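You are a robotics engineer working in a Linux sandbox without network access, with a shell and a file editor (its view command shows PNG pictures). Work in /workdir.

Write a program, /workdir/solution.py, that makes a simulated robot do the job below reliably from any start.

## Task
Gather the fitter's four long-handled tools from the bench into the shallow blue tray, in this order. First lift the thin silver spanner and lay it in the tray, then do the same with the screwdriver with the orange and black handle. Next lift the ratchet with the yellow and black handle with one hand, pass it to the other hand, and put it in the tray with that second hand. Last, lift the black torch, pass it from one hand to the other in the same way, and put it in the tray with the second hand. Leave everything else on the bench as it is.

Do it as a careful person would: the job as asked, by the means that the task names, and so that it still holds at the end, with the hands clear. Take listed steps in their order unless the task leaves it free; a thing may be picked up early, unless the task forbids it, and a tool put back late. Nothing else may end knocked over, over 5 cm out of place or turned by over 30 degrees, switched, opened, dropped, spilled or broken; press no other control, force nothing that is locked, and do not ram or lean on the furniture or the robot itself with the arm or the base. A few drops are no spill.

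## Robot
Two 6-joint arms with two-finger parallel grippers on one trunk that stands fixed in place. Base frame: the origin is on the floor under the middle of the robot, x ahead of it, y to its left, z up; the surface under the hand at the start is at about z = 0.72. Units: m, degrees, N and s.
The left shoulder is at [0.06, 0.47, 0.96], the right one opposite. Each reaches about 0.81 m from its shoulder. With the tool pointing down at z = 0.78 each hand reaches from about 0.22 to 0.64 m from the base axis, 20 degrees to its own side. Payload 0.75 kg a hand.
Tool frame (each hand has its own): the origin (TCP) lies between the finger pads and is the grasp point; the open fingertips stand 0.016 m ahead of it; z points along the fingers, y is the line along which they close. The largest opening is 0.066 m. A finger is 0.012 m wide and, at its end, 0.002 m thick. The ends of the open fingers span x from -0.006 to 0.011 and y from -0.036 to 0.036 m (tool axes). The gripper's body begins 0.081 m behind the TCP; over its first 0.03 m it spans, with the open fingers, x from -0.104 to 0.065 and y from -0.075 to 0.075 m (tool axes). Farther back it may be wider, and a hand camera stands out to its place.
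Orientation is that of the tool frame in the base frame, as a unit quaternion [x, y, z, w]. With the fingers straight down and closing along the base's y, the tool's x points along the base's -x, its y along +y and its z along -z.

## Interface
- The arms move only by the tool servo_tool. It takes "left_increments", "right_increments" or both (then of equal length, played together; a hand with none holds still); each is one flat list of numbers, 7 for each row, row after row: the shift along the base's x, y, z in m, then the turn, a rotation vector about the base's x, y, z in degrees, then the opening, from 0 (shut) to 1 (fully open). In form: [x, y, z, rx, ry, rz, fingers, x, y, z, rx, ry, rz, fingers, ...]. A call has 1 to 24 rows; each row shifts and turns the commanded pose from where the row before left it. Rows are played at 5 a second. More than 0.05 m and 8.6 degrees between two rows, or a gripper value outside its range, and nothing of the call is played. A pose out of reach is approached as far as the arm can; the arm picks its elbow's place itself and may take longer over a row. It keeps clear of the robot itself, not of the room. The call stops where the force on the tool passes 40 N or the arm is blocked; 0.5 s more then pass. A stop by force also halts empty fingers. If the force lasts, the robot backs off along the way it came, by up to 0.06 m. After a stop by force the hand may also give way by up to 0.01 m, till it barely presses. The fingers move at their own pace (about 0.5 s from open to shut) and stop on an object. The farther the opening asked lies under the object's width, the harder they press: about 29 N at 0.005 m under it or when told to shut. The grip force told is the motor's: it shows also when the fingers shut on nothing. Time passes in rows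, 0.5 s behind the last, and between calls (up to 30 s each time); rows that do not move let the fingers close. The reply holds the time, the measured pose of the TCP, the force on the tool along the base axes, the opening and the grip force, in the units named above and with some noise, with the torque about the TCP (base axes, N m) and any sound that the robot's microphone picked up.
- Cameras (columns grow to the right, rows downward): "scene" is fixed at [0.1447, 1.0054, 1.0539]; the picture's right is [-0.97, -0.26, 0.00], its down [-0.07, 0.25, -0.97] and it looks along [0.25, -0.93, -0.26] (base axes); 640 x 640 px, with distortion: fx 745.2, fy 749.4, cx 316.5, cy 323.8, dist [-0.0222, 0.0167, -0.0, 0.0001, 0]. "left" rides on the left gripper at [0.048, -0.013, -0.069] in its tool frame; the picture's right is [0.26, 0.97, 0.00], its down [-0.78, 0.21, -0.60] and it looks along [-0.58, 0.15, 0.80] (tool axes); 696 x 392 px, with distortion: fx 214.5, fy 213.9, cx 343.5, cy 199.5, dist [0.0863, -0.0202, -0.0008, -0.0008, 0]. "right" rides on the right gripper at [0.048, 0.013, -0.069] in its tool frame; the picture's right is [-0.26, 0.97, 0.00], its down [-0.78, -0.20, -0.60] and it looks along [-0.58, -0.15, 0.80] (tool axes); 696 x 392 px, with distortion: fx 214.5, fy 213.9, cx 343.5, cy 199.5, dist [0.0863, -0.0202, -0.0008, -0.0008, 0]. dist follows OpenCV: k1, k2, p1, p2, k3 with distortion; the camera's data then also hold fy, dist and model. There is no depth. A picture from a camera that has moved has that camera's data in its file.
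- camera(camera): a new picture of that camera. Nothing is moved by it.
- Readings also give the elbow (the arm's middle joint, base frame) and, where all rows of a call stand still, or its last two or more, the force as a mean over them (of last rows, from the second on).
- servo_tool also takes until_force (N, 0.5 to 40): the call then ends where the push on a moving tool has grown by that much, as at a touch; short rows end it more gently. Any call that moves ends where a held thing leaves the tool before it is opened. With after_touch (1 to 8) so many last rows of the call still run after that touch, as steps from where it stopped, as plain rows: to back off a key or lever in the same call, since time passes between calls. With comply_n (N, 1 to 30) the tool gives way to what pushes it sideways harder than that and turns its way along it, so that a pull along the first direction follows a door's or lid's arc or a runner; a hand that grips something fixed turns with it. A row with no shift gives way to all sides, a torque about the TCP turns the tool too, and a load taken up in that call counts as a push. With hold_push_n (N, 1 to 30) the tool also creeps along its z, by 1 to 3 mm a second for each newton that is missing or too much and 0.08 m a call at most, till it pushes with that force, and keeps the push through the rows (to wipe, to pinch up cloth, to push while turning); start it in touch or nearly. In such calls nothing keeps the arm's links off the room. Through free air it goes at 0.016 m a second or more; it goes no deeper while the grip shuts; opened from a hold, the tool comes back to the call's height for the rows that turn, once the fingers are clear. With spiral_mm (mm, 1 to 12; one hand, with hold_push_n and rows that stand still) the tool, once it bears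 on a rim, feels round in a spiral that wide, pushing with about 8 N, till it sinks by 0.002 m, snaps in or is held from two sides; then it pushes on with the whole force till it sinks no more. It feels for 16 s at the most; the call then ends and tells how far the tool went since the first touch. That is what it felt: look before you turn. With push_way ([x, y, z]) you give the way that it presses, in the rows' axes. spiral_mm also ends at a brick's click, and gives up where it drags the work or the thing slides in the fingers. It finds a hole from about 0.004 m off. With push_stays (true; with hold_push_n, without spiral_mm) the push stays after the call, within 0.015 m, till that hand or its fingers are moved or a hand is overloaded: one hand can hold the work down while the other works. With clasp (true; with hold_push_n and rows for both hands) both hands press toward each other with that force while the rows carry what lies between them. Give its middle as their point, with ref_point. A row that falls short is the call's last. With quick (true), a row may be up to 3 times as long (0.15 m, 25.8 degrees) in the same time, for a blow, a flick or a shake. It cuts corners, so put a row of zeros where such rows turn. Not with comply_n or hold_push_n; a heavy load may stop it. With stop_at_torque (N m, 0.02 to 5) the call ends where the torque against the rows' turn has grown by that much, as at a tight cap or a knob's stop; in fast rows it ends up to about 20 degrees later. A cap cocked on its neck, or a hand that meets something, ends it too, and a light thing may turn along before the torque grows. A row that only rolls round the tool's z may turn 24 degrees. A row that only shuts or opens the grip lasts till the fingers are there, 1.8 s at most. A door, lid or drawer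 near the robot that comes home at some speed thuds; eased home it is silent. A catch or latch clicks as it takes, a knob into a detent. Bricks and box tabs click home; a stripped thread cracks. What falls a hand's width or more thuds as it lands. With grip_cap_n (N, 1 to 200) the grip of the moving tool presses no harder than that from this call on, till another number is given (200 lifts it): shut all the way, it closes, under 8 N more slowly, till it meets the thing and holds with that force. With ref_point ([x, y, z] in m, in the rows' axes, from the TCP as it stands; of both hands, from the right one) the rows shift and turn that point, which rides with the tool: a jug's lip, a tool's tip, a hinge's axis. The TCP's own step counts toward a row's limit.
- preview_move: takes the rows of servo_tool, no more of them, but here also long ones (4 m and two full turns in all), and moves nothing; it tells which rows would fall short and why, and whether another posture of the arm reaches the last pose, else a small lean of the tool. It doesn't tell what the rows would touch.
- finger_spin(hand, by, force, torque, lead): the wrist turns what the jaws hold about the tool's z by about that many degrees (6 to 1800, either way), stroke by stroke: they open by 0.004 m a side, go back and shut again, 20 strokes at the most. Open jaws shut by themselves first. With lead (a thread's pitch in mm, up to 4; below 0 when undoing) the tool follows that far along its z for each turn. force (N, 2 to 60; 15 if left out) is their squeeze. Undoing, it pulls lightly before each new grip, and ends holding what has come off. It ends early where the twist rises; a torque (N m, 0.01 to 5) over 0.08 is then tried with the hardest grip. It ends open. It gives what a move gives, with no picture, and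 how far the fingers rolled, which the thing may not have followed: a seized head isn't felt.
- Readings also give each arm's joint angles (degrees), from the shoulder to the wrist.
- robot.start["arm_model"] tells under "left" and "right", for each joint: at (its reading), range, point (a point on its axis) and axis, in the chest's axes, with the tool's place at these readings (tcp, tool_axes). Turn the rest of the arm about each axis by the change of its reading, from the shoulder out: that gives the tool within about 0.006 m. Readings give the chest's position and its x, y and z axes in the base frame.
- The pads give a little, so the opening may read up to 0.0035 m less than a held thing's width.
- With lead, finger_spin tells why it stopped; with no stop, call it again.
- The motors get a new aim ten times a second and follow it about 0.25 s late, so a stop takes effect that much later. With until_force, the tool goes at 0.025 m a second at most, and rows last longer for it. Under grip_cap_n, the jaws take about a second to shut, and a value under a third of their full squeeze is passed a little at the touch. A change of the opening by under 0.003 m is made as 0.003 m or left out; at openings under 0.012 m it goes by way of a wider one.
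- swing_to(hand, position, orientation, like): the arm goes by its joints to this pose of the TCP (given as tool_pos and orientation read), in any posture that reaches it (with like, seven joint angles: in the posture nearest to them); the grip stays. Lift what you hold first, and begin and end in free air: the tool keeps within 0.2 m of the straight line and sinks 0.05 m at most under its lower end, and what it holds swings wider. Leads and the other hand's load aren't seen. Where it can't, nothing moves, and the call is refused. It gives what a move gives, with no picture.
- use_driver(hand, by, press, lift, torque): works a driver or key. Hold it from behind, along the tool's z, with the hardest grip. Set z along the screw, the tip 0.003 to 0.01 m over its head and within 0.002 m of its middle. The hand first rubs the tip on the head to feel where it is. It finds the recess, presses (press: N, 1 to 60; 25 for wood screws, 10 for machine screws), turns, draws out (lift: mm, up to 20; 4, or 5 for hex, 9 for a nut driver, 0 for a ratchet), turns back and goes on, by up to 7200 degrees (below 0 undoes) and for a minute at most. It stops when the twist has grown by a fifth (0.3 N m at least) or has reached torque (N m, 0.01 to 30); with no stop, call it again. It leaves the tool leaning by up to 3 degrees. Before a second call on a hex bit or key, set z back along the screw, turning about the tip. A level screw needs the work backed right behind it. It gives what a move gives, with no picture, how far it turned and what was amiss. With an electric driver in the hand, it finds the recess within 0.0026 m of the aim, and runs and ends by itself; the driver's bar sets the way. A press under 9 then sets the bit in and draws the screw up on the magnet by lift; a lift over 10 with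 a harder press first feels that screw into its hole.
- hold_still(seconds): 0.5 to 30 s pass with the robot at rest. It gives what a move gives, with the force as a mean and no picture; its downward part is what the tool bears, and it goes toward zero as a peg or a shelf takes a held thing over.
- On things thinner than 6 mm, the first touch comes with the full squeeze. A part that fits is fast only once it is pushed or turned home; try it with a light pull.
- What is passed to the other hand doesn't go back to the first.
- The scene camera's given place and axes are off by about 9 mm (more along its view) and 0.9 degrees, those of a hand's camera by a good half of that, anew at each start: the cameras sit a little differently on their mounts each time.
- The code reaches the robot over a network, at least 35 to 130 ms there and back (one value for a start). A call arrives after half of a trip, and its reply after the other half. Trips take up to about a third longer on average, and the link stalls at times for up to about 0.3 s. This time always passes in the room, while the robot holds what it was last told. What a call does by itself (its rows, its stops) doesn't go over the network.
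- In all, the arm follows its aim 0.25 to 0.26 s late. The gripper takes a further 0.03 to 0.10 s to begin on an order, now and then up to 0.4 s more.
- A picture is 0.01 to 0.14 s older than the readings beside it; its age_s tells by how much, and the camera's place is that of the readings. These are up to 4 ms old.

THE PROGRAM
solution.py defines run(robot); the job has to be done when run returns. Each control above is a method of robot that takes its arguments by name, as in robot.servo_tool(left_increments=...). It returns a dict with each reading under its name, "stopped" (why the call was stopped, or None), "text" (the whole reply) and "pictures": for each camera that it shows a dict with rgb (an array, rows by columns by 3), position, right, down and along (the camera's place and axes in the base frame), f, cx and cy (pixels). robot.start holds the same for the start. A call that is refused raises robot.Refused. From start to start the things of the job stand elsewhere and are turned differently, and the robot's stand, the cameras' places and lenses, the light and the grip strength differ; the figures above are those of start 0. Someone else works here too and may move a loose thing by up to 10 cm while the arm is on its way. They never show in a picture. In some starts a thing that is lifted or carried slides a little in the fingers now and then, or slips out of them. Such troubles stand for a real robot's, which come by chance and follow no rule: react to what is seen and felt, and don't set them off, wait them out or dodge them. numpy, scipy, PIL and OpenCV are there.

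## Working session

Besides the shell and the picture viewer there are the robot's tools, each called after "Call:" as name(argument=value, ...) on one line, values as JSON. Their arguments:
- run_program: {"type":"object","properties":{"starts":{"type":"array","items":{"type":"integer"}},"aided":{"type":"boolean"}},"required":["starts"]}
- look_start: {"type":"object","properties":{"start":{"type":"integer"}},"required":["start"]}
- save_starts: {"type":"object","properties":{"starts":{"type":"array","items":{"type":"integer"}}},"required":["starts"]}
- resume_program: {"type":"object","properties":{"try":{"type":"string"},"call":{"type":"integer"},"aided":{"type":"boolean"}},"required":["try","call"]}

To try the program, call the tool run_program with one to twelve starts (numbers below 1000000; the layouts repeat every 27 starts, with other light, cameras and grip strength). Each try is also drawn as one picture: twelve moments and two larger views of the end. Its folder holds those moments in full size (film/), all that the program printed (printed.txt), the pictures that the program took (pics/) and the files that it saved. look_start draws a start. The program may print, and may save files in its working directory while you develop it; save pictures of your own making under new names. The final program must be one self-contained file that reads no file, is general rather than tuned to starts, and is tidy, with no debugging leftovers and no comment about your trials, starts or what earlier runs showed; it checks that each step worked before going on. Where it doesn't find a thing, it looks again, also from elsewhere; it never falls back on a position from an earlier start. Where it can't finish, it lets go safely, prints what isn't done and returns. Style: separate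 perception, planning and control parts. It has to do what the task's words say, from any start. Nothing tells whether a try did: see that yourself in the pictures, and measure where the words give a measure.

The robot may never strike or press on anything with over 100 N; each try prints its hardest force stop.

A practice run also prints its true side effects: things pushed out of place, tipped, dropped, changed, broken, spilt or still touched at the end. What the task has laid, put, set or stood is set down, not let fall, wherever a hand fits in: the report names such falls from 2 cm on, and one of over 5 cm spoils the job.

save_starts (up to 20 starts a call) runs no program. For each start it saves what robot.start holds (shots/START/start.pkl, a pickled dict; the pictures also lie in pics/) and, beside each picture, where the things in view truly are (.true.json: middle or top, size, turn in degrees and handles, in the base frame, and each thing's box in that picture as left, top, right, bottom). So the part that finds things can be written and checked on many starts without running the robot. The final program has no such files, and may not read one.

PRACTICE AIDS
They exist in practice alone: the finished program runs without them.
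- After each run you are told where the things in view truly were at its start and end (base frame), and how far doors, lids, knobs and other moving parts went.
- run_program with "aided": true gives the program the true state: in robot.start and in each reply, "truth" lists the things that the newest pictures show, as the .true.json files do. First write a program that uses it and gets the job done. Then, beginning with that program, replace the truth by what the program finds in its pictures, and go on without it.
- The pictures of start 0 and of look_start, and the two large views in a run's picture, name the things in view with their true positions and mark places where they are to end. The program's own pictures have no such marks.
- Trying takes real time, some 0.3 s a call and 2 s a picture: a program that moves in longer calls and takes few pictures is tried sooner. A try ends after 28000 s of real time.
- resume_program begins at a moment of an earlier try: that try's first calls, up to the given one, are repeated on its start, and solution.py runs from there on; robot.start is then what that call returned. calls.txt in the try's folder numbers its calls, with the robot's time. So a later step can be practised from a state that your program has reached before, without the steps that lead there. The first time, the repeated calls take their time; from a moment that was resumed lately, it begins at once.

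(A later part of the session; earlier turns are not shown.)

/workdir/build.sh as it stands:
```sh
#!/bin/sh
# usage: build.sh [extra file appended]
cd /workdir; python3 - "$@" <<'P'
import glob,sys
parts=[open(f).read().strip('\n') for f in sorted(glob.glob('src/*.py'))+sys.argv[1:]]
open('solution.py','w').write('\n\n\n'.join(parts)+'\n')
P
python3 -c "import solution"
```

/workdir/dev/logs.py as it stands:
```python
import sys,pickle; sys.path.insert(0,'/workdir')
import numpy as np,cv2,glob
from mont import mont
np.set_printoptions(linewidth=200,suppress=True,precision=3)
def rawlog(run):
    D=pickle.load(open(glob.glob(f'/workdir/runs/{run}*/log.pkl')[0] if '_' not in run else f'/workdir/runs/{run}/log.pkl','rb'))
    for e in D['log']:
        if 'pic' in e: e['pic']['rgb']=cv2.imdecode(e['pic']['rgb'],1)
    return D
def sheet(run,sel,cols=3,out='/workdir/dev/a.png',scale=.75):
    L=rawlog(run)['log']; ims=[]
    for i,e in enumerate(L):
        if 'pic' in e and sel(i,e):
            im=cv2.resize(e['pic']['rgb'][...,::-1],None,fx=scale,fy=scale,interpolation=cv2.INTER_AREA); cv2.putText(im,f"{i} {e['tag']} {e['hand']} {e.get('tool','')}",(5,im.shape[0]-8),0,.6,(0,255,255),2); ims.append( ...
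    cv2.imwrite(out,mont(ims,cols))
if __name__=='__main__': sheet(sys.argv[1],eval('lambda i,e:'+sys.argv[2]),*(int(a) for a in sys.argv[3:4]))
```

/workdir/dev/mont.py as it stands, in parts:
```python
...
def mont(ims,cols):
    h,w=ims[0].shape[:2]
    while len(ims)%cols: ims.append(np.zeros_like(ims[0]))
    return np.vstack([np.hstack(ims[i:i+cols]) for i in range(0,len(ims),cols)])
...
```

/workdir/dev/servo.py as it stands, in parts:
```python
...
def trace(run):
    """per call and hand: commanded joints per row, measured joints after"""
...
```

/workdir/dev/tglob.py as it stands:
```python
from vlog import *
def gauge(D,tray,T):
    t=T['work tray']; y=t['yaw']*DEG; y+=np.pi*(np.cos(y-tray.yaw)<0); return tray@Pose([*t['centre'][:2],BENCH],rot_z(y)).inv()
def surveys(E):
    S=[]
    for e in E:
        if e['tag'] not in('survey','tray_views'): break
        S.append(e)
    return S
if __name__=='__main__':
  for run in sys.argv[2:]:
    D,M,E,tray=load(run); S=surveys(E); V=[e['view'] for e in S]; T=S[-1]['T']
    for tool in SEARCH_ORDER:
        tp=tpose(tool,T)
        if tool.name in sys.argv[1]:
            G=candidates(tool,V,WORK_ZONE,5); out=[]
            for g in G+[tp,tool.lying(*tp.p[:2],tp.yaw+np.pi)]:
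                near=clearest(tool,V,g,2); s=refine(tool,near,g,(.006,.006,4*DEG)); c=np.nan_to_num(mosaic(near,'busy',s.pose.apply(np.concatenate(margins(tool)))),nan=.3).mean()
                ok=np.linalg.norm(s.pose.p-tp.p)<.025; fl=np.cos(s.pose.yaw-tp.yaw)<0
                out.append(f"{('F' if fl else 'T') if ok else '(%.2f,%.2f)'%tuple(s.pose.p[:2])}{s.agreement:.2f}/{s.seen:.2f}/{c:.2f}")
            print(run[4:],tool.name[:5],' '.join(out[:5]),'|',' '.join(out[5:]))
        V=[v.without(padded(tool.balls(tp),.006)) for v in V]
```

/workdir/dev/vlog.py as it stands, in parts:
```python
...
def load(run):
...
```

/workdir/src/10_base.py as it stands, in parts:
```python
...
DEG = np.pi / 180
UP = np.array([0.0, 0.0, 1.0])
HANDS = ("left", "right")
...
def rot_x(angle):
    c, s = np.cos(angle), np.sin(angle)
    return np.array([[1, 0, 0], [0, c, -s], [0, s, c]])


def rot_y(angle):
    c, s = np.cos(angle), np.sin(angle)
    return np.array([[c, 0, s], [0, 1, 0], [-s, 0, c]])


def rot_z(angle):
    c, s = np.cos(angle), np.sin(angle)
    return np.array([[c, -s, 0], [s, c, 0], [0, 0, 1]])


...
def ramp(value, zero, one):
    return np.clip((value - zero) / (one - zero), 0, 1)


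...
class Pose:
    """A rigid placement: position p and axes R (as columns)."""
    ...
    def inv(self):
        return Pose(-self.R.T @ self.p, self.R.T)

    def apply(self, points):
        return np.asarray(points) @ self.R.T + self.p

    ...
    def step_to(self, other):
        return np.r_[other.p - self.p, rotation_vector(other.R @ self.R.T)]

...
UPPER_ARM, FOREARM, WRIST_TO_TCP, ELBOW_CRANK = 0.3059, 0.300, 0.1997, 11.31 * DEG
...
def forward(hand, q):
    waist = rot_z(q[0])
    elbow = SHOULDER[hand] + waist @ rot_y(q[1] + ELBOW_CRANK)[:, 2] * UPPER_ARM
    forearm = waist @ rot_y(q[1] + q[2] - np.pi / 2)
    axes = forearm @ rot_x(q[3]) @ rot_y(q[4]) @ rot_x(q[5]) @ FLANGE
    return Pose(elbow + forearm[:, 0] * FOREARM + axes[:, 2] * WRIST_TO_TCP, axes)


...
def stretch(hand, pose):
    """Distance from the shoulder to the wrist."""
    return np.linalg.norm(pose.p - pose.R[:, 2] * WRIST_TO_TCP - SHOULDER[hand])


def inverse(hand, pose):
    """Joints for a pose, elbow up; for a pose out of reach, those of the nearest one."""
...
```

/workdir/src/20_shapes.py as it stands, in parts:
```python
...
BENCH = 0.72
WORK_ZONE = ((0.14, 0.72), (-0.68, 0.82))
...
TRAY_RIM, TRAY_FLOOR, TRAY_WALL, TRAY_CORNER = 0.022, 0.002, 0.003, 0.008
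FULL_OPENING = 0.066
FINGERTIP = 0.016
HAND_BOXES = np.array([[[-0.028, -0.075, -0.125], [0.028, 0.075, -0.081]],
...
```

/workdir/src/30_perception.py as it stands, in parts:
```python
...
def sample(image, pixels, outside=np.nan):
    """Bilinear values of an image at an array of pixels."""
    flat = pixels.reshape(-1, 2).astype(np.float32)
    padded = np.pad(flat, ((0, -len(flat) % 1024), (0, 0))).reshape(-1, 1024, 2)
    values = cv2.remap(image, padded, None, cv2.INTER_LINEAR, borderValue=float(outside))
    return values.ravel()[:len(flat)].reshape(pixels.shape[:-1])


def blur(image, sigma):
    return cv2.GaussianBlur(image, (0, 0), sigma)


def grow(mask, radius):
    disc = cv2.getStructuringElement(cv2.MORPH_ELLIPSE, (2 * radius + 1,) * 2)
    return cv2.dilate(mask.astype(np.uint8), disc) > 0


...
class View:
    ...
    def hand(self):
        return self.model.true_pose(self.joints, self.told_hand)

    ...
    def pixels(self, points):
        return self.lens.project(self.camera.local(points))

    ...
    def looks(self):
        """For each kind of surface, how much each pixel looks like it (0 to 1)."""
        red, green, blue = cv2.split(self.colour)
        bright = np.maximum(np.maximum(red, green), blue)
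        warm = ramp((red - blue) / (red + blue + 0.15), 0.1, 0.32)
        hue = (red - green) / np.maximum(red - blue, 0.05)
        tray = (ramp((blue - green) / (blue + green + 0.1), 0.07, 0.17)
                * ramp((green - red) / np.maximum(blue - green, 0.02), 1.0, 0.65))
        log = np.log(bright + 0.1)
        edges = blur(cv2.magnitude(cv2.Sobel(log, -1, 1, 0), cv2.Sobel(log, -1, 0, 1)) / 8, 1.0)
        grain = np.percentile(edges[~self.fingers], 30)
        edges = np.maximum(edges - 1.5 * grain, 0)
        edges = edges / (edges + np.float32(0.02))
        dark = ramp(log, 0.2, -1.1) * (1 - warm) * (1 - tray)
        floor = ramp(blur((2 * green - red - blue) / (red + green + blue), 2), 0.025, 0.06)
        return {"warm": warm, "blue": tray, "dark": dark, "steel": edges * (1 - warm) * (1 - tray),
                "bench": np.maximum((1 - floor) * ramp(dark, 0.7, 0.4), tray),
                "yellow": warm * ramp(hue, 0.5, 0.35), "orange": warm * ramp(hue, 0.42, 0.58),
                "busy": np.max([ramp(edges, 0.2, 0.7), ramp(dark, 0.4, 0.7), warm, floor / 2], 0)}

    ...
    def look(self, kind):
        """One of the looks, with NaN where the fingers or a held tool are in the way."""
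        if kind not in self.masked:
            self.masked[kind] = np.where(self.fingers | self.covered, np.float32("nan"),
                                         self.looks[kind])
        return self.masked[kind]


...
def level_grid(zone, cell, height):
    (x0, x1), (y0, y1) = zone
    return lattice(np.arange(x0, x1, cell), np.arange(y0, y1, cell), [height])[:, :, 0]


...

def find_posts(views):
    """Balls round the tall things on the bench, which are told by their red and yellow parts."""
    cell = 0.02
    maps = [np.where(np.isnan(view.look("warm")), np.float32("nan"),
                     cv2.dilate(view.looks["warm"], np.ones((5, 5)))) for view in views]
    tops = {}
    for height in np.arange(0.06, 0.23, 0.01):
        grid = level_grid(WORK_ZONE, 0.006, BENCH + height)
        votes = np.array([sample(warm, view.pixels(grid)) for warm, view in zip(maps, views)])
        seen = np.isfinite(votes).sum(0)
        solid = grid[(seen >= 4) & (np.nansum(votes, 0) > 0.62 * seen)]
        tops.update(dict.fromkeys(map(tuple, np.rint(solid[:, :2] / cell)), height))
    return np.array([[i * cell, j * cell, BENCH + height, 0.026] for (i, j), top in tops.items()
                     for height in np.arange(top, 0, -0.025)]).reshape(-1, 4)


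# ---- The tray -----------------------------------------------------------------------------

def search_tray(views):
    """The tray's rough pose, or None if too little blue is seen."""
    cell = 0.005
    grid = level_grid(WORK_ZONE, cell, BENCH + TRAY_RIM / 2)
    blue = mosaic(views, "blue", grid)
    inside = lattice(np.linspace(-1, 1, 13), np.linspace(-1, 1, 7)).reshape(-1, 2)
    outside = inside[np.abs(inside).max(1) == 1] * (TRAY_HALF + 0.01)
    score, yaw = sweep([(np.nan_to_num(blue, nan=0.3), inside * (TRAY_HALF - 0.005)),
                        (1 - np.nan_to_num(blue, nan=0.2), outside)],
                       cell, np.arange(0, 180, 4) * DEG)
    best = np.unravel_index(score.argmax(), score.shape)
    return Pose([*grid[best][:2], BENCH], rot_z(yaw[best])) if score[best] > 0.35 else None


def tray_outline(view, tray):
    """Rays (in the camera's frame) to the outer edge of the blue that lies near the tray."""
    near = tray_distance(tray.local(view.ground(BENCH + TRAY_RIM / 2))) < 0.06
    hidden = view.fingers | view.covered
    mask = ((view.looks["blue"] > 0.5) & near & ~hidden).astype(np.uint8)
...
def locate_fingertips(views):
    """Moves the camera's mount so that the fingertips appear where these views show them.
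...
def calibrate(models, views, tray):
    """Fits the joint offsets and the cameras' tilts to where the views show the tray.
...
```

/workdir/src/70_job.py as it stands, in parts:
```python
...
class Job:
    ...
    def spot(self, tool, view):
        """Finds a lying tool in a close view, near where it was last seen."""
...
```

```bash
cd /workdir/dev; cat > servofit.py <<'E'
from servo import *
import os
import matplotlib; matplotlib.use('Agg')
E
python3 -c "import matplotlib" 2>&1 | tail -1; cat > servofit.py <<'E'
from servo import *
import os
def grav(h,q):
    "torque-like features: level lever arms of elbow, wrist, tcp about each joint's axis"
    w=rot_z(q[0]); el=w@rot_y(q[1]+ELBOW_CRANK)[:,2]*UPPER_ARM; fa=w@rot_y(q[1]+q[2]-np.pi/2); wr=el+fa[:,0]*FOREARM
    a4=fa@rot_x(q[3]); a5=a4@rot_y(q[4]); tc=wr+a5[:,0]*WRIST_TO_TCP; ax=forward(h,q).R
    t=lambda axis,v:np.cross(v,-UP)@axis
    y=w[:,1]
    return [[], [t(y,el),t(y,wr-el),t(y,tc-wr)], [t(y,wr-el),t(y,tc-wr)], [t(fa[:,0],tc-wr)], [t(a4[:,1],tc-wr)], [t(a5[:,0],ax[:,0])*.1]]
if __name__=='__main__':
  if not os.path.exists('servo.pkl') or len(sys.argv)>1:
    C=[]
    for run in sorted(os.listdir('../runs')):
        if run[:3]>='013': C+=trace(run)
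    for c in C:
        c['Q']=np.array([inverse(c['h'],p) for p in c['rows']]); c['qm']=inverse(c['h'],c['m']); c['q0']=inverse(c['h'],c['m0']); c['st']=stretch(c['h'],c['rows'][-1]); del c['rows']
    pickle.dump(C,open('servo.pkl','wb'))
  C=pickle.load(open('servo.pkl','rb'))
  clean=[]; dirty=set()
  for c in C:
    k=(c['run'],c['h'])
    if c['stopped'] or 'hold_push_n' in c['kw']: dirty.add(k)
    if k not in dirty and c['st']<.6 and len(c['Q'])>4 and np.allclose(c['Q'][-1],c['Q'][-2]) and c['qm'][4]>.3: clean.append(c)
  print(len(clean))
  for j in range(6):
    X=[];Y=[];R=[]
    for c in clean:
        Q=c['Q'][:,j]; d=np.diff(Q)[:-1]; s=np.sign(d[-1]); n=1
        while n<len(d) and np.sign(d[-n-1])==s: n+=1
        if abs(d[-n:].sum())<7*DEG: continue
        g=grav(c['h'],c['qm'])[j]; X.append(g+[1,s,s*abs(sum(g)),d[-1]]); Y.append((Q[-1]-c['qm'][j])/DEG); R.append(c['run']+c['h'][0])
    X=np.array(X);Y=np.array(Y);R=np.array(R); w=np.linalg.lstsq(X,Y,rcond=None)[0]; res=Y-X@w
    print(j,len(Y),w.round(2),'rms',res.std().round(2),'raw',Y.std().round(2))
    s=X[:,-3]; print('   off',' '.join(f"{res[R==r].mean():.1f}" for r in sorted(set(R)))); print('   fr ',' '.join(f"{(res*s)[R==r].mean():.1f}" for r in sorted(set(R))))
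E
python3 servofit.py; python3 - <<'E'
import pickle,sys; sys.path.insert(0,'/workdir')
C=pickle.load(open('servo.pkl','rb'))
print([c['text'][:700] for c in C if 'hold_push_n' in c['kw']][0]); print({c['stopped'][20:] for c in C if c['stopped']}.__len__())
for s in list({c['stopped'][17:60]:c['stopped'] for c in C if c['stopped']}.values())[:6]: print(s)
E
```

```text
ModuleNotFoundError: No module named 'matplotlib'
460
0 270 [ 0.05  0.46  0.   -6.69] rms 0.48 raw 0.53
   off -0.2 0.1 0.0 0.3 -0.0 0.5 -0.3 0.0 -0.7 -0.1 0.3 0.8 0.1 0.1 -0.1 -0.0 -0.0 0.1 -0.1 0.1 -0.3 0.1 -0.1 0.2 -0.1 0.0
   fr  -0.1 -0.1 0.1 -0.1 0.1 -0.2 -0.1 0.3 -0.0 0.1 0.2 0.0 -0.2 0.1 -0.0 0.1 0.0 0.1 -0.2 0.2 -0.1 0.0 -0.0 -0.0 0.2 0.1
1 327 [-4.38 -9.53 -3.35  2.84  0.24  1.66  3.94] rms 0.51 raw 1.15
   off -0.3 -0.2 -0.3 0.5 -0.7 0.9 0.1 0.2 0.2 -0.1 -0.3 0.4 0.1 -0.1 0.3 -0.1 0.3 -0.2 0.1 -0.1 -0.2 0.3 -0.2 -0.2 0.2 -0.1
   fr  0.0 -0.0 -0.0 -0.0 -0.2 -0.1 0.0 -0.1 0.0 0.1 -0.0 0.3 -0.2 0.1 0.0 0.0 0.1 -0.1 -0.1 -0.1 -0.0 0.4 0.0 0.1 -0.0 0.1
2 306 [ 6.68 -2.98 -1.56  1.22 -2.02  2.74] rms 0.77 raw 1.15
   off -0.0 0.4 0.2 -0.0 0.1 -0.1 -0.3 -0.4 0.0 -0.0 -0.1 -0.0 -0.0 0.5 -0.1 -0.1 0.3 -0.4 -0.8 0.6 -0.5 0.8 -0.0 0.2 -0.8 1.3
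   fr  0.1 -0.2 -0.0 -0.1 -0.2 0.5 0.2 -0.2 0.1 -0.2 0.0 0.2 -0.2 0.0 0.1 0.0 0.0 -0.1 -0.3 -0.3 -0.1 0.7 -0.1 -0.1 -0.2 -0.2
3 164 [ 0.69 -0.21  1.57 -5.83 -8.23] rms 0.95 raw 1.2
   off -0.0 0.5 -0.0 -0.3 -0.3 0.1 0.2 0.1 -0.1 0.4 -0.7 -0.4 0.4 0.1 0.4 0.5 0.5 0.1 -0.6 0.2 -0.7 -0.3 0.5 0.2 -0.3 0.5
   fr  0.2 -0.4 -0.6 -0.1 0.2 0.2 0.4 0.2 0.1 -0.2 -0.4 -0.0 0.2 -0.0 -0.2 0.6 0.2 -0.1 0.0 -0.1 -0.4 0.4 -0.2 -0.3 -0.0 0.6
4 217 [-5.31 -0.62  0.6  -2.55 -4.1 ] rms 0.96 raw 1.08
   off -0.3 -0.3 -0.1 -0.4 0.3 -0.6 0.5 0.6 -0.3 0.5 0.7 -0.3 -0.3 -0.0 0.2 0.1 -0.5 0.7 0.7 -0.8 0.1 -0.6 -0.2 -0.8 0.9 -1.2
   fr  0.1 0.1 -0.1 0.0 -0.1 0.1 0.3 -0.2 0.1 -0.2 0.0 -0.1 -0.6 -0.3 -0.1 0.5 0.0 -0.1 -0.1 0.1 0.2 0.1 0.2 0.3 -0.3 -0.2
5 305 [-0.39 -0.04 -0.09  2.28 -1.63] rms 1.17 raw 1.19
   off 0.1 -0.1 -0.1 -0.1 0.6 -0.7 -0.3 -0.4 -0.6 -0.1 0.5 0.6 0.1 -0.4 0.2 -0.3 0.1 0.2 0.5 -0.1 0.4 -0.4 0.1 0.3 0.3 -0.5
   fr  0.1 -0.1 -0.1 0.1 0.6 -1.3 -0.1 -0.1 0.2 0.1 0.2 0.5 0.2 0.1 0.1 -0.1 -0.1 0.4 -0.0 0.2 -0.2 -0.2 0.1 -0.3 0.2 -0.1
time: 90.2
left_tool_pos: [0.2615, 0.3943, 1.0093]
left_orientation: [0.141, 0.99, -0.027, -0.007]
left_force: [1.9, -0.1, -1.2]
left_mean force: [1.62, -0.66, -0.46]
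left_moment: [-0.01, 0.02, 0.03]
left_opening: 0.0657
left_grip_force: 0.0
left_joint angles: [17.5, -26.5, 0.0, 125.3, 3.3, 81.4, 0.8]
left_elbow: [-0.017, 0.4941, 1.2552]
right_tool_pos: [0.4223, -0.4402, 0.7391]
right_orientation: [0.707, 0.675, -0.148, 0.151]
right_force: [5.1, 5.6, 10.6]
right_mean force: [4.01, 3.54, 7.78]
right_moment: [-0.12, 0.57, -0.28]
right_opening: 0.038
right_grip_force: 0.7
right_joint angles: [17.2, 34.4, 0.0, 113.0, -33.4, 45.6, 136.2]
right_elbow: [0.269, -0.4049, 1.174]
right joints allow a t
5
stopped in row 4 (left hand): the force on the tool changed by as much as was asked; the commanded pose now lies on the row's line, as far along as the tool got
stopped in row 4 (right hand): the held thing left the tool; the commanded pose is now the measured one
stopped in row 6 (left hand): the held thing left the tool; the commanded pose is now the measured one
stopped in row 5 (right hand): the force on the tool passed its limit at 40 N (the readings are from after the stop); the commanded pose is now the measured one
stopped in row 3 (right hand): the force on the tool changed by as much as was asked; the commanded pose now lies on the row's line, as far along as the tool got
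```

```bash
cd /workdir/dev; cat > servofit2.py <<'E'
from servofit import *
C=pickle.load(open('servo.pkl','rb'))
def jac(h,q):
    p=forward(h,q); return np.array([p.step_to(forward(h,q+1e-4*e))/1e-4 for e in np.eye(6)]).T,p
clean=[]; dirty=set()
for c in C:
    k=(c['run'],c['h'])
    if c['stopped'] or 'hold_push_n' in c['kw']: dirty.add(k)
    if k not in dirty and c['st']<.6 and len(c['Q'])>4 and np.allclose(c['Q'][-1],c['Q'][-2]) and c['qm'][4]>.35: clean.append(c)
keys=sorted({(c['run'],c['h']) for c in clean}); nf=[len(g)+3 for g in grav('left',np.ones(6))]; o=np.r_[0,np.cumsum(nf)]
X=[];Y=[];J=[];S=[];K=[]
for c in clean:
    Jm,p=jac(c['h'],c['qm']); Ji=np.linalg.inv(Jm); B=Ji@np.block([[np.eye(3),np.zeros((3,3))],[np.zeros((3,3)),p.R]])
    for j in range(6):
        Q=c['Q'][:,j]; d=np.diff(Q)[:-1]; s=np.sign(d[-1]); n=1
        while n<len(d) and np.sign(d[-n-1])==s: n+=1
        if abs(d[-n:].sum())<7*DEG: continue
        g=grav(c['h'],c['qm'])[j]; x=np.zeros(o[-1]+6*len(keys)); x[o[j]:o[j+1]]=g+[1,s,s*abs(sum(g))]; k=keys.index((c['run'],c['h']))
        x[o[-1]+6*k:o[-1]+6*k+6]=B[j]*np.array([.01]*3+[DEG]*3)/DEG; X.append(x); Y.append((Q[-1]-c['qm'][j])/DEG); J.append(j); S.append(s); K.append(k)
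X,Y,J,S,K=map(np.array,(X,Y,J,S,K)); P=np.eye(X.shape[1])[o[-1]:]*.2
w=np.linalg.lstsq(np.r_[X,P],np.r_[Y,np.zeros(len(P))],rcond=None)[0]; res=Y-X@w
for j in range(6): print(j,w[o[j]:o[j+1]].round(2),res[J==j].std().round(2),' '.join(f"{(res*S)[(J==j)&(K==k)].mean():.1f}" for k in range(len(keys))))
print(w[o[-1]:].reshape(-1,6).round(1).T)
E
python3 servofit2.py
```

```text
0 [0.04 0.17 0.  ] 0.18 0.0 -0.0 -0.0 0.1 -0.1 0.0 0.0 0.1 0.0 -0.1 0.1 0.1 -0.0 0.1 0.0 0.0 0.0 -0.1 -0.1 0.0 -0.0 -0.0 -0.1 0.0 0.2 0.0
1 [-4.11 -0.57 -0.66 -0.51  0.33  1.95] 0.23 0.0 -0.0 -0.0 -0.1 -0.0 0.2 -0.1 0.0 -0.0 0.1 0.1 0.1 -0.1 -0.0 -0.0 -0.1 0.1 -0.1 -0.1 -0.1 -0.1 0.1 -0.0 0.1 -0.0 0.1
2 [-2.09 -0.73  0.04  0.24  0.97] 0.3 0.0 -0.0 0.0 -0.1 -0.0 0.0 -0.1 -0.0 0.1 -0.1 0.1 -0.0 0.0 0.0 0.0 0.0 0.1 -0.1 -0.1 0.0 -0.0 0.1 -0.0 -0.1 -0.2 0.1
3 [-2.32  0.01  0.17  0.26] 0.18 -0.0 0.0 -0.1 0.0 -0.1 -0.2 0.0 0.0 0.1 -0.1 0.1 0.0 -0.0 0.1 -0.0 -0.0 0.0 0.1 0.0 -0.1 0.0 0.1 -0.1 -0.0 0.1 0.1
4 [-0.08  0.16  0.26 -1.14] 0.26 0.0 -0.1 -0.0 0.1 0.1 -0.0 0.1 0.1 -0.0 -0.2 0.0 -0.2 -0.1 -0.2 -0.0 0.0 0.0 -0.0 0.0 0.0 0.0 0.1 -0.0 0.1 0.2 0.1
5 [-0.41  0.03  0.17  1.53] 0.23 0.0 0.0 -0.0 0.1 0.0 -0.1 -0.0 0.0 -0.0 -0.1 0.0 0.2 0.0 0.0 -0.0 0.0 0.0 0.1 -0.2 0.0 0.1 -0.0 -0.1 -0.1 -0.0 0.1
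[[-0.1 -0.1 -0.1  0.1 -0.2  0.3 -0.1 -0.  -0.1 -0.  -0.1  0.1  0.  -0.1 -0.1 -0.1 -0.  -0.1  0.   0.   0.  -0.  -0.1 -0.  -0.   0. ]
 [-0.  -0.   0.1  0.  -0.   0.2 -0.1 -0.  -0.2 -0.2  0.1  0.1  0.1 -0.1 -0.  -0.1  0.2  0.1 -0.2 -0.3 -0.1 -0.1 -0.  -0.  -0.1 -0.2]
 [-0.6 -1.  -0.8 -1.3 -0.5 -1.5 -0.9 -0.9 -1.1 -0.9 -0.5 -1.2 -1.  -1.1 -1.  -0.9 -1.3 -0.5 -0.7 -1.2 -0.6 -1.5 -0.9 -1.  -0.6 -1.4]
 [-0.7  0.8 -0.3  1.3 -0.5  1.4 -1.   0.7 -0.9  0.7 -0.1  1.5 -0.9  0.9 -1.1  0.9 -1.   0.3 -0.8  1.1 -0.3  1.4 -0.8  0.9  0.1  1.2]
 [ 0.6  0.8  0.9  0.9  0.5  0.6  0.8  1.2  0.7  0.9  0.8  0.5  0.9  0.8  0.9  1.   1.   0.7  0.7  0.7  0.9  0.8  0.8  0.6  0.9  0.4]
 [ 0.1  0.  -0.2  0.   0.1 -0.2  0.  -0.3 -0.1  0.1  0.1  0.   0.  -0.2  0.2  0.  -0.1 -0.   0.1  0.1  0.2 -0.1  0.1  0.1  0.  -0.2]]
```

```bash
cd /workdir/dev; cat > twarm.py <<'E'
from tglob import *
D,M,E,tray=load(sys.argv[1]); ims=[]
for e in surveys(E):
    if e['hand']!='right': continue
    v=e['view']; im=v.rgb[...,::-1].copy(); w=np.nan_to_num(v.look('warm'))>.5
    cs,_=cv2.findContours(w.astype(np.uint8),cv2.RETR_LIST,cv2.CHAIN_APPROX_NONE); cv2.drawContours(im,cs,-1,(0,255,0),1)
    im=cv2.resize(im,None,fx=.62,fy=.62,interpolation=cv2.INTER_AREA); cv2.putText(im,f"{e['i']} {v.hand.p.round(2)}",(5,im.shape[0]-8),0,.5,(0,255,255),1); ims.append(im)
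cv2.imwrite(sys.argv[2],mont(ims,4))
E
python3 twarm.py 014_start32 a.png; python3 twarm.py 014_start33 b.png; python3 - <<'E'
from vlog import *
D,M,E,tray=load('014_start33'); last=None
for e in E:
    t=e['T'].get('way oil bottle')
    if t and t['centre']!=last: last=t['centre']; print(e['i'],e['tag'],e['hand'],last,t['size'])
print(e['T']['cleaner spray bottle'])
E
```

```text
0 survey left [0.53, -0.391, 0.811] [0.076, 0.074, 0.182]
16 tray_views right [0.597, -0.294, 0.758] [0.076, 0.074, 0.182]
{'name': 'cleaner spray bottle', 'centre': [0.514, -0.218, 0.832], 'size': [0.099, 0.052, 0.225], 'yaw': -61.0, 'tilt': 0, 'foot_top_z': [0.72, 0.945]}
```

View /workdir/dev/a.png

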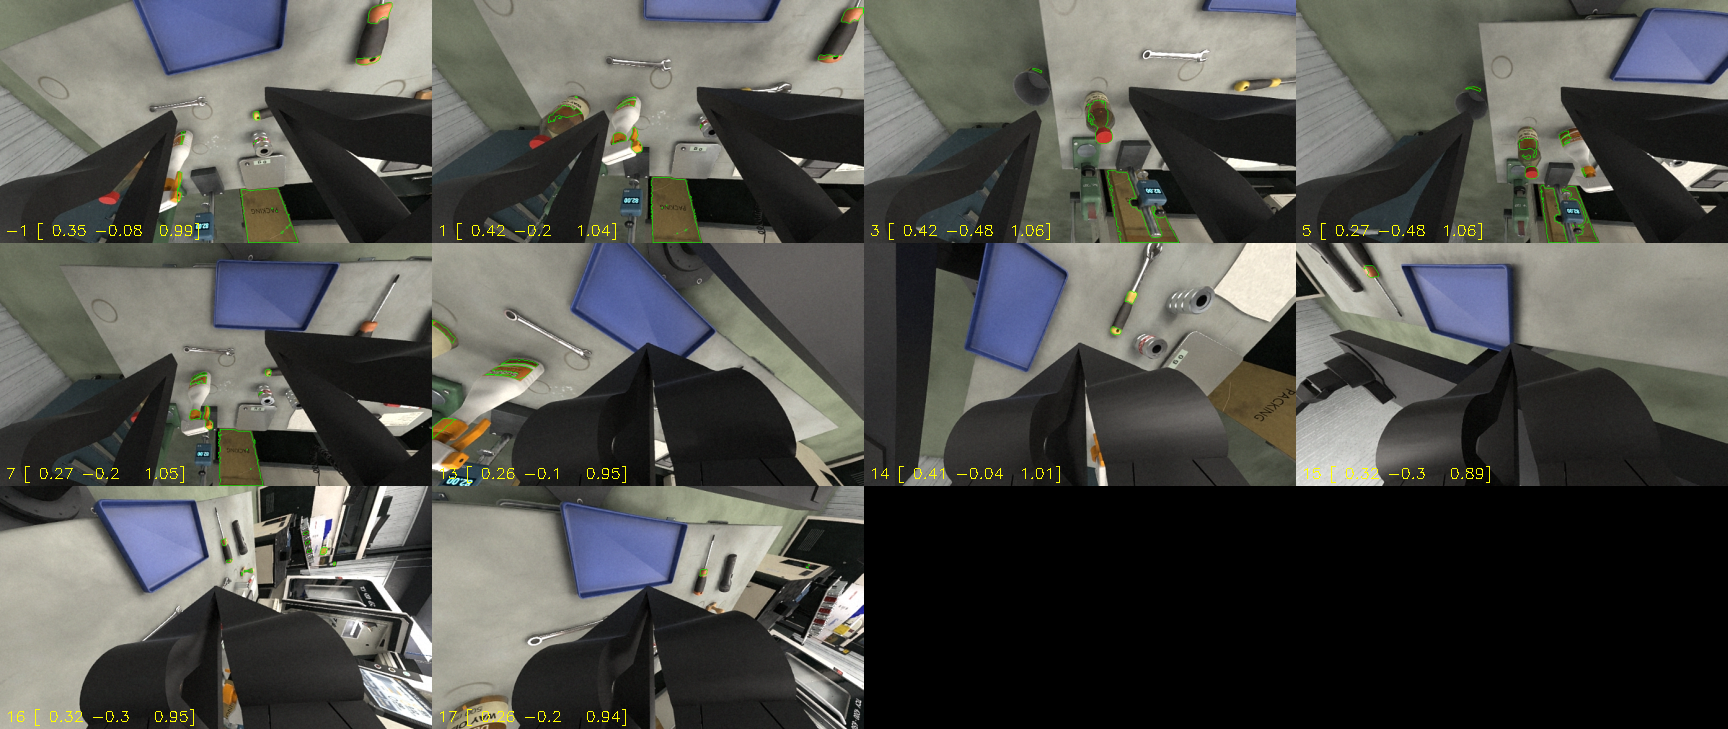

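View /workdir/dev/b.png

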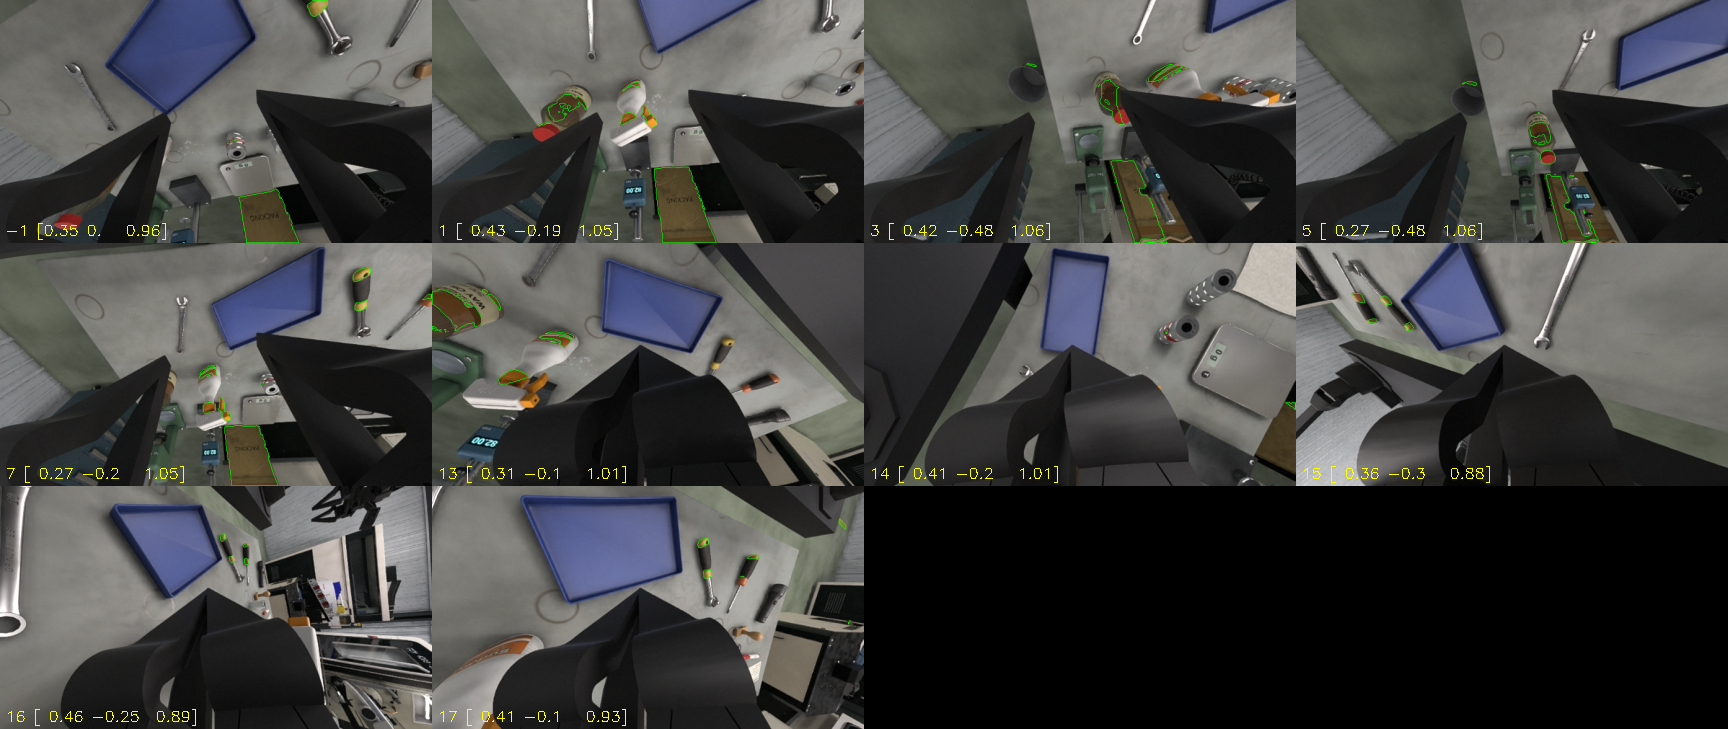

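```bash
cd /workdir/dev; cat > tcarve.py <<'E'
from tglob import *
import warnings; warnings.simplefilter('ignore')
def clear(v):
    red,green,blue=cv2.split(v.colour); bright=np.maximum(np.maximum(red,green),blue)
    L=v.looks; tint=(red-blue)/(red+blue+.15); floor=blur((2*green-red-blue)/(red+green+blue),2)
    grey=(np.abs(tint)<.07)&(bright>.55)&(bright<1.45)
    ok=((grey|((floor>.03)&(red<green)&(bright>.25)))&(L['steel']<.45))|(cv2.dilate(L['blue'],np.ones((5,5)))>.5)
    ok=~grow(~ok,2)
    return np.where(v.fingers|v.covered,np.nan,ok).astype(np.float32)
def heights(V,cell=.01):
    maps=[clear(v) for v in V]; H=0
    for h in np.arange(.03,.24,.01):
        g=level_grid(WORK_ZONE,cell,BENCH+h); votes=np.array([sample(m,v.pixels(g)) for m,v in zip(maps,V)])
        seen=np.isfinite(votes).sum(0); free=np.nansum(votes,0)
        solid=(free<np.minimum(.25*seen+.3,2.5))&(seen>=2)
        H=np.where(solid,h,H)
    return H,maps
def truthmap(D,H,cell=.01,k=3):
    T={}
    for tr in [e.get('truth') or [] for e in D['log'][:30] if 'pic' in e][::-1]+[D['start'].get('truth') or []]: T.update({t['name']:t for t in tr if 'size' in t and 'centre' in t})
    im=cv2.resize(cv2.applyColorMap(np.uint8(H*1100),cv2.COLORMAP_JET)*(H>0)[...,None].astype(np.uint8),None,fx=k,fy=k,interpolation=cv2.INTER_NEAREST)
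    f=lambda p:(int(((p[1]-WORK_ZONE[1][0])/cell+.5)*k),int(((p[0]-WORK_ZONE[0][0])/cell+.5)*k))
    for n,t in T.items():
        if t['centre'][2]>.72:
            P=Pose(t['centre'],rot_z(t['yaw']*DEG)).apply(np.array([[1,1,0],[1,-1,0],[-1,-1,0],[-1,1,0]])*np.array(t['size'])/2)
            cv2.polylines(im,[np.array([f(p) for p in P])],True,(255,255,255),1)
    return im
if __name__=='__main__':
    ims=[]
    for run in sys.argv[1:]:
        D,M,E,tray=load(run); V=[e['view'] for e in surveys(E)]
        H,maps=heights(V); im=truthmap(D,H); cv2.putText(im,run,(5,15),0,.5,(0,255,255),1); ims.append(im)
    cv2.imwrite('a.png',mont(ims,3))
    cv2.imwrite('b.png',mont([cv2.resize(np.where(np.nan_to_num(m)[...,None]>.5,v.rgb[...,::-1]//2+np.uint8([0,90,0]),v.rgb[...,::-1]),None,fx=.6,fy=.6,interpolation=cv2.INTER_AREA) for m,v in list(zip(maps,V))[2:10]],4))
E
python3 tcarve.py 014_start{28,29,31,33,35,51} 013_start{3,18} 014_start32
```

```text
(no output)
```

View /workdir/dev/a.png

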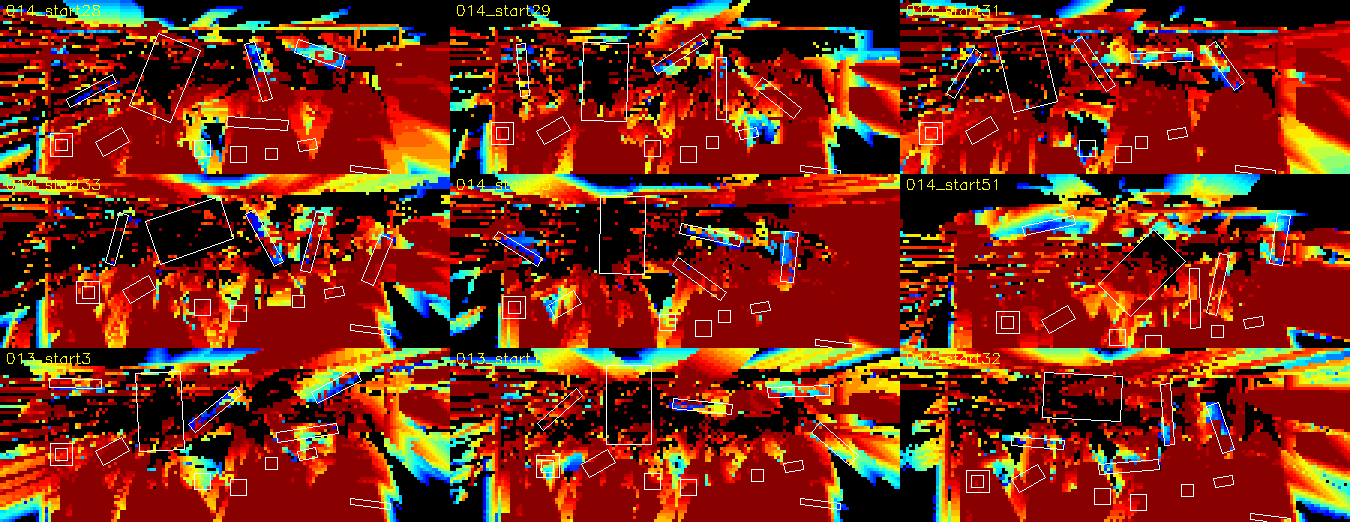

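View /workdir/dev/b.png

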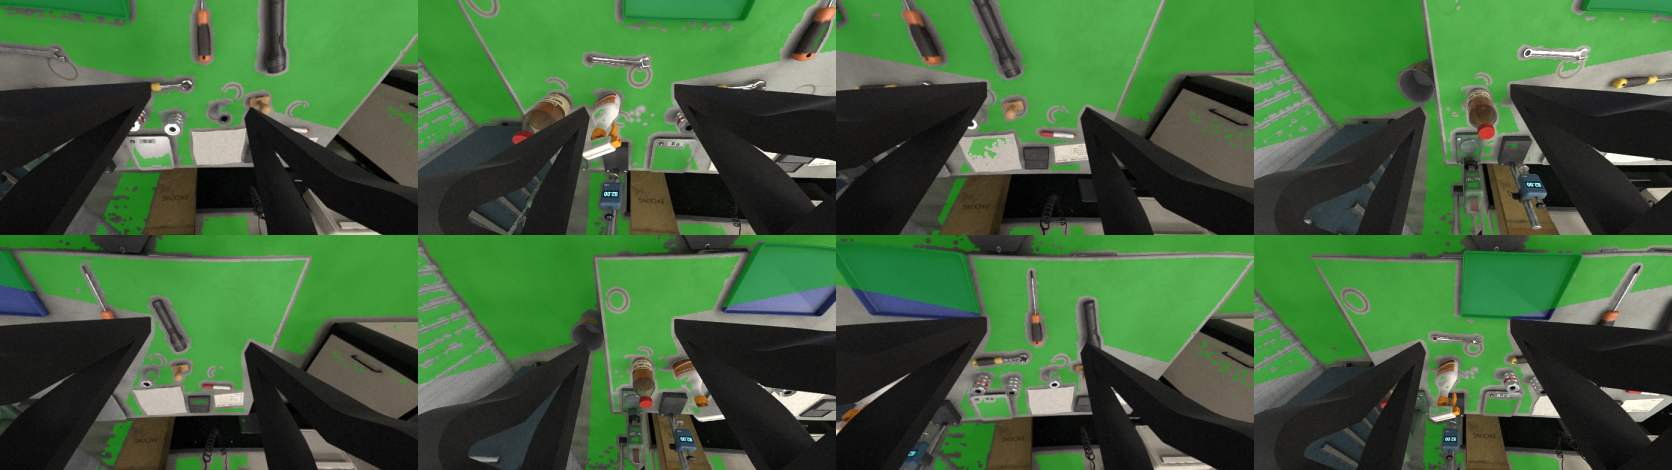

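```bash
cd /workdir; python3 - <<'E'
p='src/30_perception.py'; s=open(p).read()
s=s.replace('''                "bench": np.maximum((1 - floor) * ramp(dark, 0.7, 0.4), tray),
''','''                "vivid": ramp((red - blue) / (red + blue + 0.15), 0.3, 0.45) * ramp(red, 0.7, 1.0),
                "bench": np.maximum((1 - floor) * ramp(dark, 0.7, 0.4), tray),
                "bare": np.maximum(ramp(np.abs(red - blue), 0.2, 0.12) * ramp(edges, 0.5, 0.4)
                                   * ramp(np.abs(np.log(bright)), 0.6, 0.4), tray),
''')
a=s.index('def find_posts'); b=s.index('# ---- The tray')
s=s[:a]+'''def find_posts(views):
    """Balls round the things that stand on the bench.

    A thing stands where no view sees bare bench through the air above a spot.  It counts as a
    bottle if it has a vivid top at a bottle's height, else as low.
    """
    cell = 0.005

    def votes(maps, height):
        grid = level_grid(WORK_ZONE, cell, BENCH + height)
        values = np.array([sample(own, view.pixels(grid)) for own, view in zip(maps, views)])
        return np.nansum(values, 0), np.isfinite(values).sum(0)

    def spread(kind, operation, size):
        return [operation(view.looks[kind], np.ones((size, size))) + 0 * view.look(kind)
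                for view in views]

    def columns(mask, top, radius):
        spots = level_grid(WORK_ZONE, cell, 0)[mask][:, :2]
        return [[x, y, BENCH + height, radius] for x, y in np.unique(np.rint(spots / 0.015), axis=0) * 0.015
                for height in np.arange(top - radius / 2, 0, -radius)]

    bare, vivid = spread("bare", cv2.erode, 3), spread("vivid", cv2.dilate, 5)
    low, tall = True, False
    for height in (0.005, 0.02, 0.035, 0.05):
        clear, seen = votes(bare, height)
        low &= (clear < 0.25 * seen) & (seen >= 2)
    for height in (0.165, 0.175, 0.185):
        bright, seen = votes(vivid, height)
        tall |= (bright > 1.5) & (bright > 0.5 * seen)
    low = ndimage.binary_opening(low, np.ones((3, 3)))
    find_posts.dbg = low, tall
    return np.reshape(columns(low, LOW_POST, 0.012) + columns(tall & grow(low, 5), TALL_POST, 0.045), (-1, 4))


'''+s[b:]
open(p,'w').write(s)
p='src/20_shapes.py'; s=open(p).read()
s=s.replace("FULL_OPENING = 0.066\n","LOW_POST, TALL_POST = 0.08, 0.22\nFULL_OPENING = 0.066\n")
open(p,'w').write(s)
E
./build.sh; cd dev; cat > tcarve.py <<'E'
from tglob import *
import warnings; warnings.simplefilter('ignore')
def truthmap(D,im,cell=.005,k=1.5):
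    T={}
    for tr in [e.get('truth') or [] for e in D['log'][:30] if 'pic' in e][::-1]+[D['start'].get('truth') or []]: T.update({t['name']:t for t in tr if 'size' in t and 'centre' in t})
    im=cv2.resize(im,None,fx=k,fy=k,interpolation=cv2.INTER_NEAREST)
    f=lambda p:(int(((p[1]-WORK_ZONE[1][0])/cell+.5)*k),int(((p[0]-WORK_ZONE[0][0])/cell+.5)*k))
    for n,t in T.items():
        if t['centre'][2]>.72:
            P=Pose(t['centre'],rot_z(t['yaw']*DEG)).apply(np.array([[1,1,0],[1,-1,0],[-1,-1,0],[-1,1,0]])*np.array(t['size'])/2)
            cv2.polylines(im,[np.array([f(p) for p in P])],True,(255,255,255),1)
    return im
if __name__=='__main__':
    ims=[]
    for run in sys.argv[2:]:
        D,M,E,tray=load(run); S=surveys(E); V=[e['view'] for e in S]
        if sys.argv[1]=='first':
            V=[e['view'] for e in S if e['tag']=='survey']
            for h in HANDS: M[h].offsets=np.zeros(6); locate_fingertips([v for v in V if v.model.hand==h])
            calibrate(M,V,search_tray(V))
        P=find_posts(V); low,tall=find_posts.dbg; im=np.zeros(low.shape+(3,),np.uint8)+30; im[low]=(200,80,0); im[tall]=(0,200,200); im[tall&grow(low,5)]=(0,0,255)
        im=truthmap(D,im); cv2.putText(im,run+f' {len(P)}',(5,15),0,.5,(0,255,255),1); ims.append(im)
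    cv2.imwrite(sys.argv[1]+'.png',mont(ims,3))
E
R=$(echo 014_start{28,29,31,33,35,51,32} 013_start{3,18,7,14,26}); python3 tcarve.py first $R & python3 tcarve.py a $R; wait
```

```text
(no output)
```

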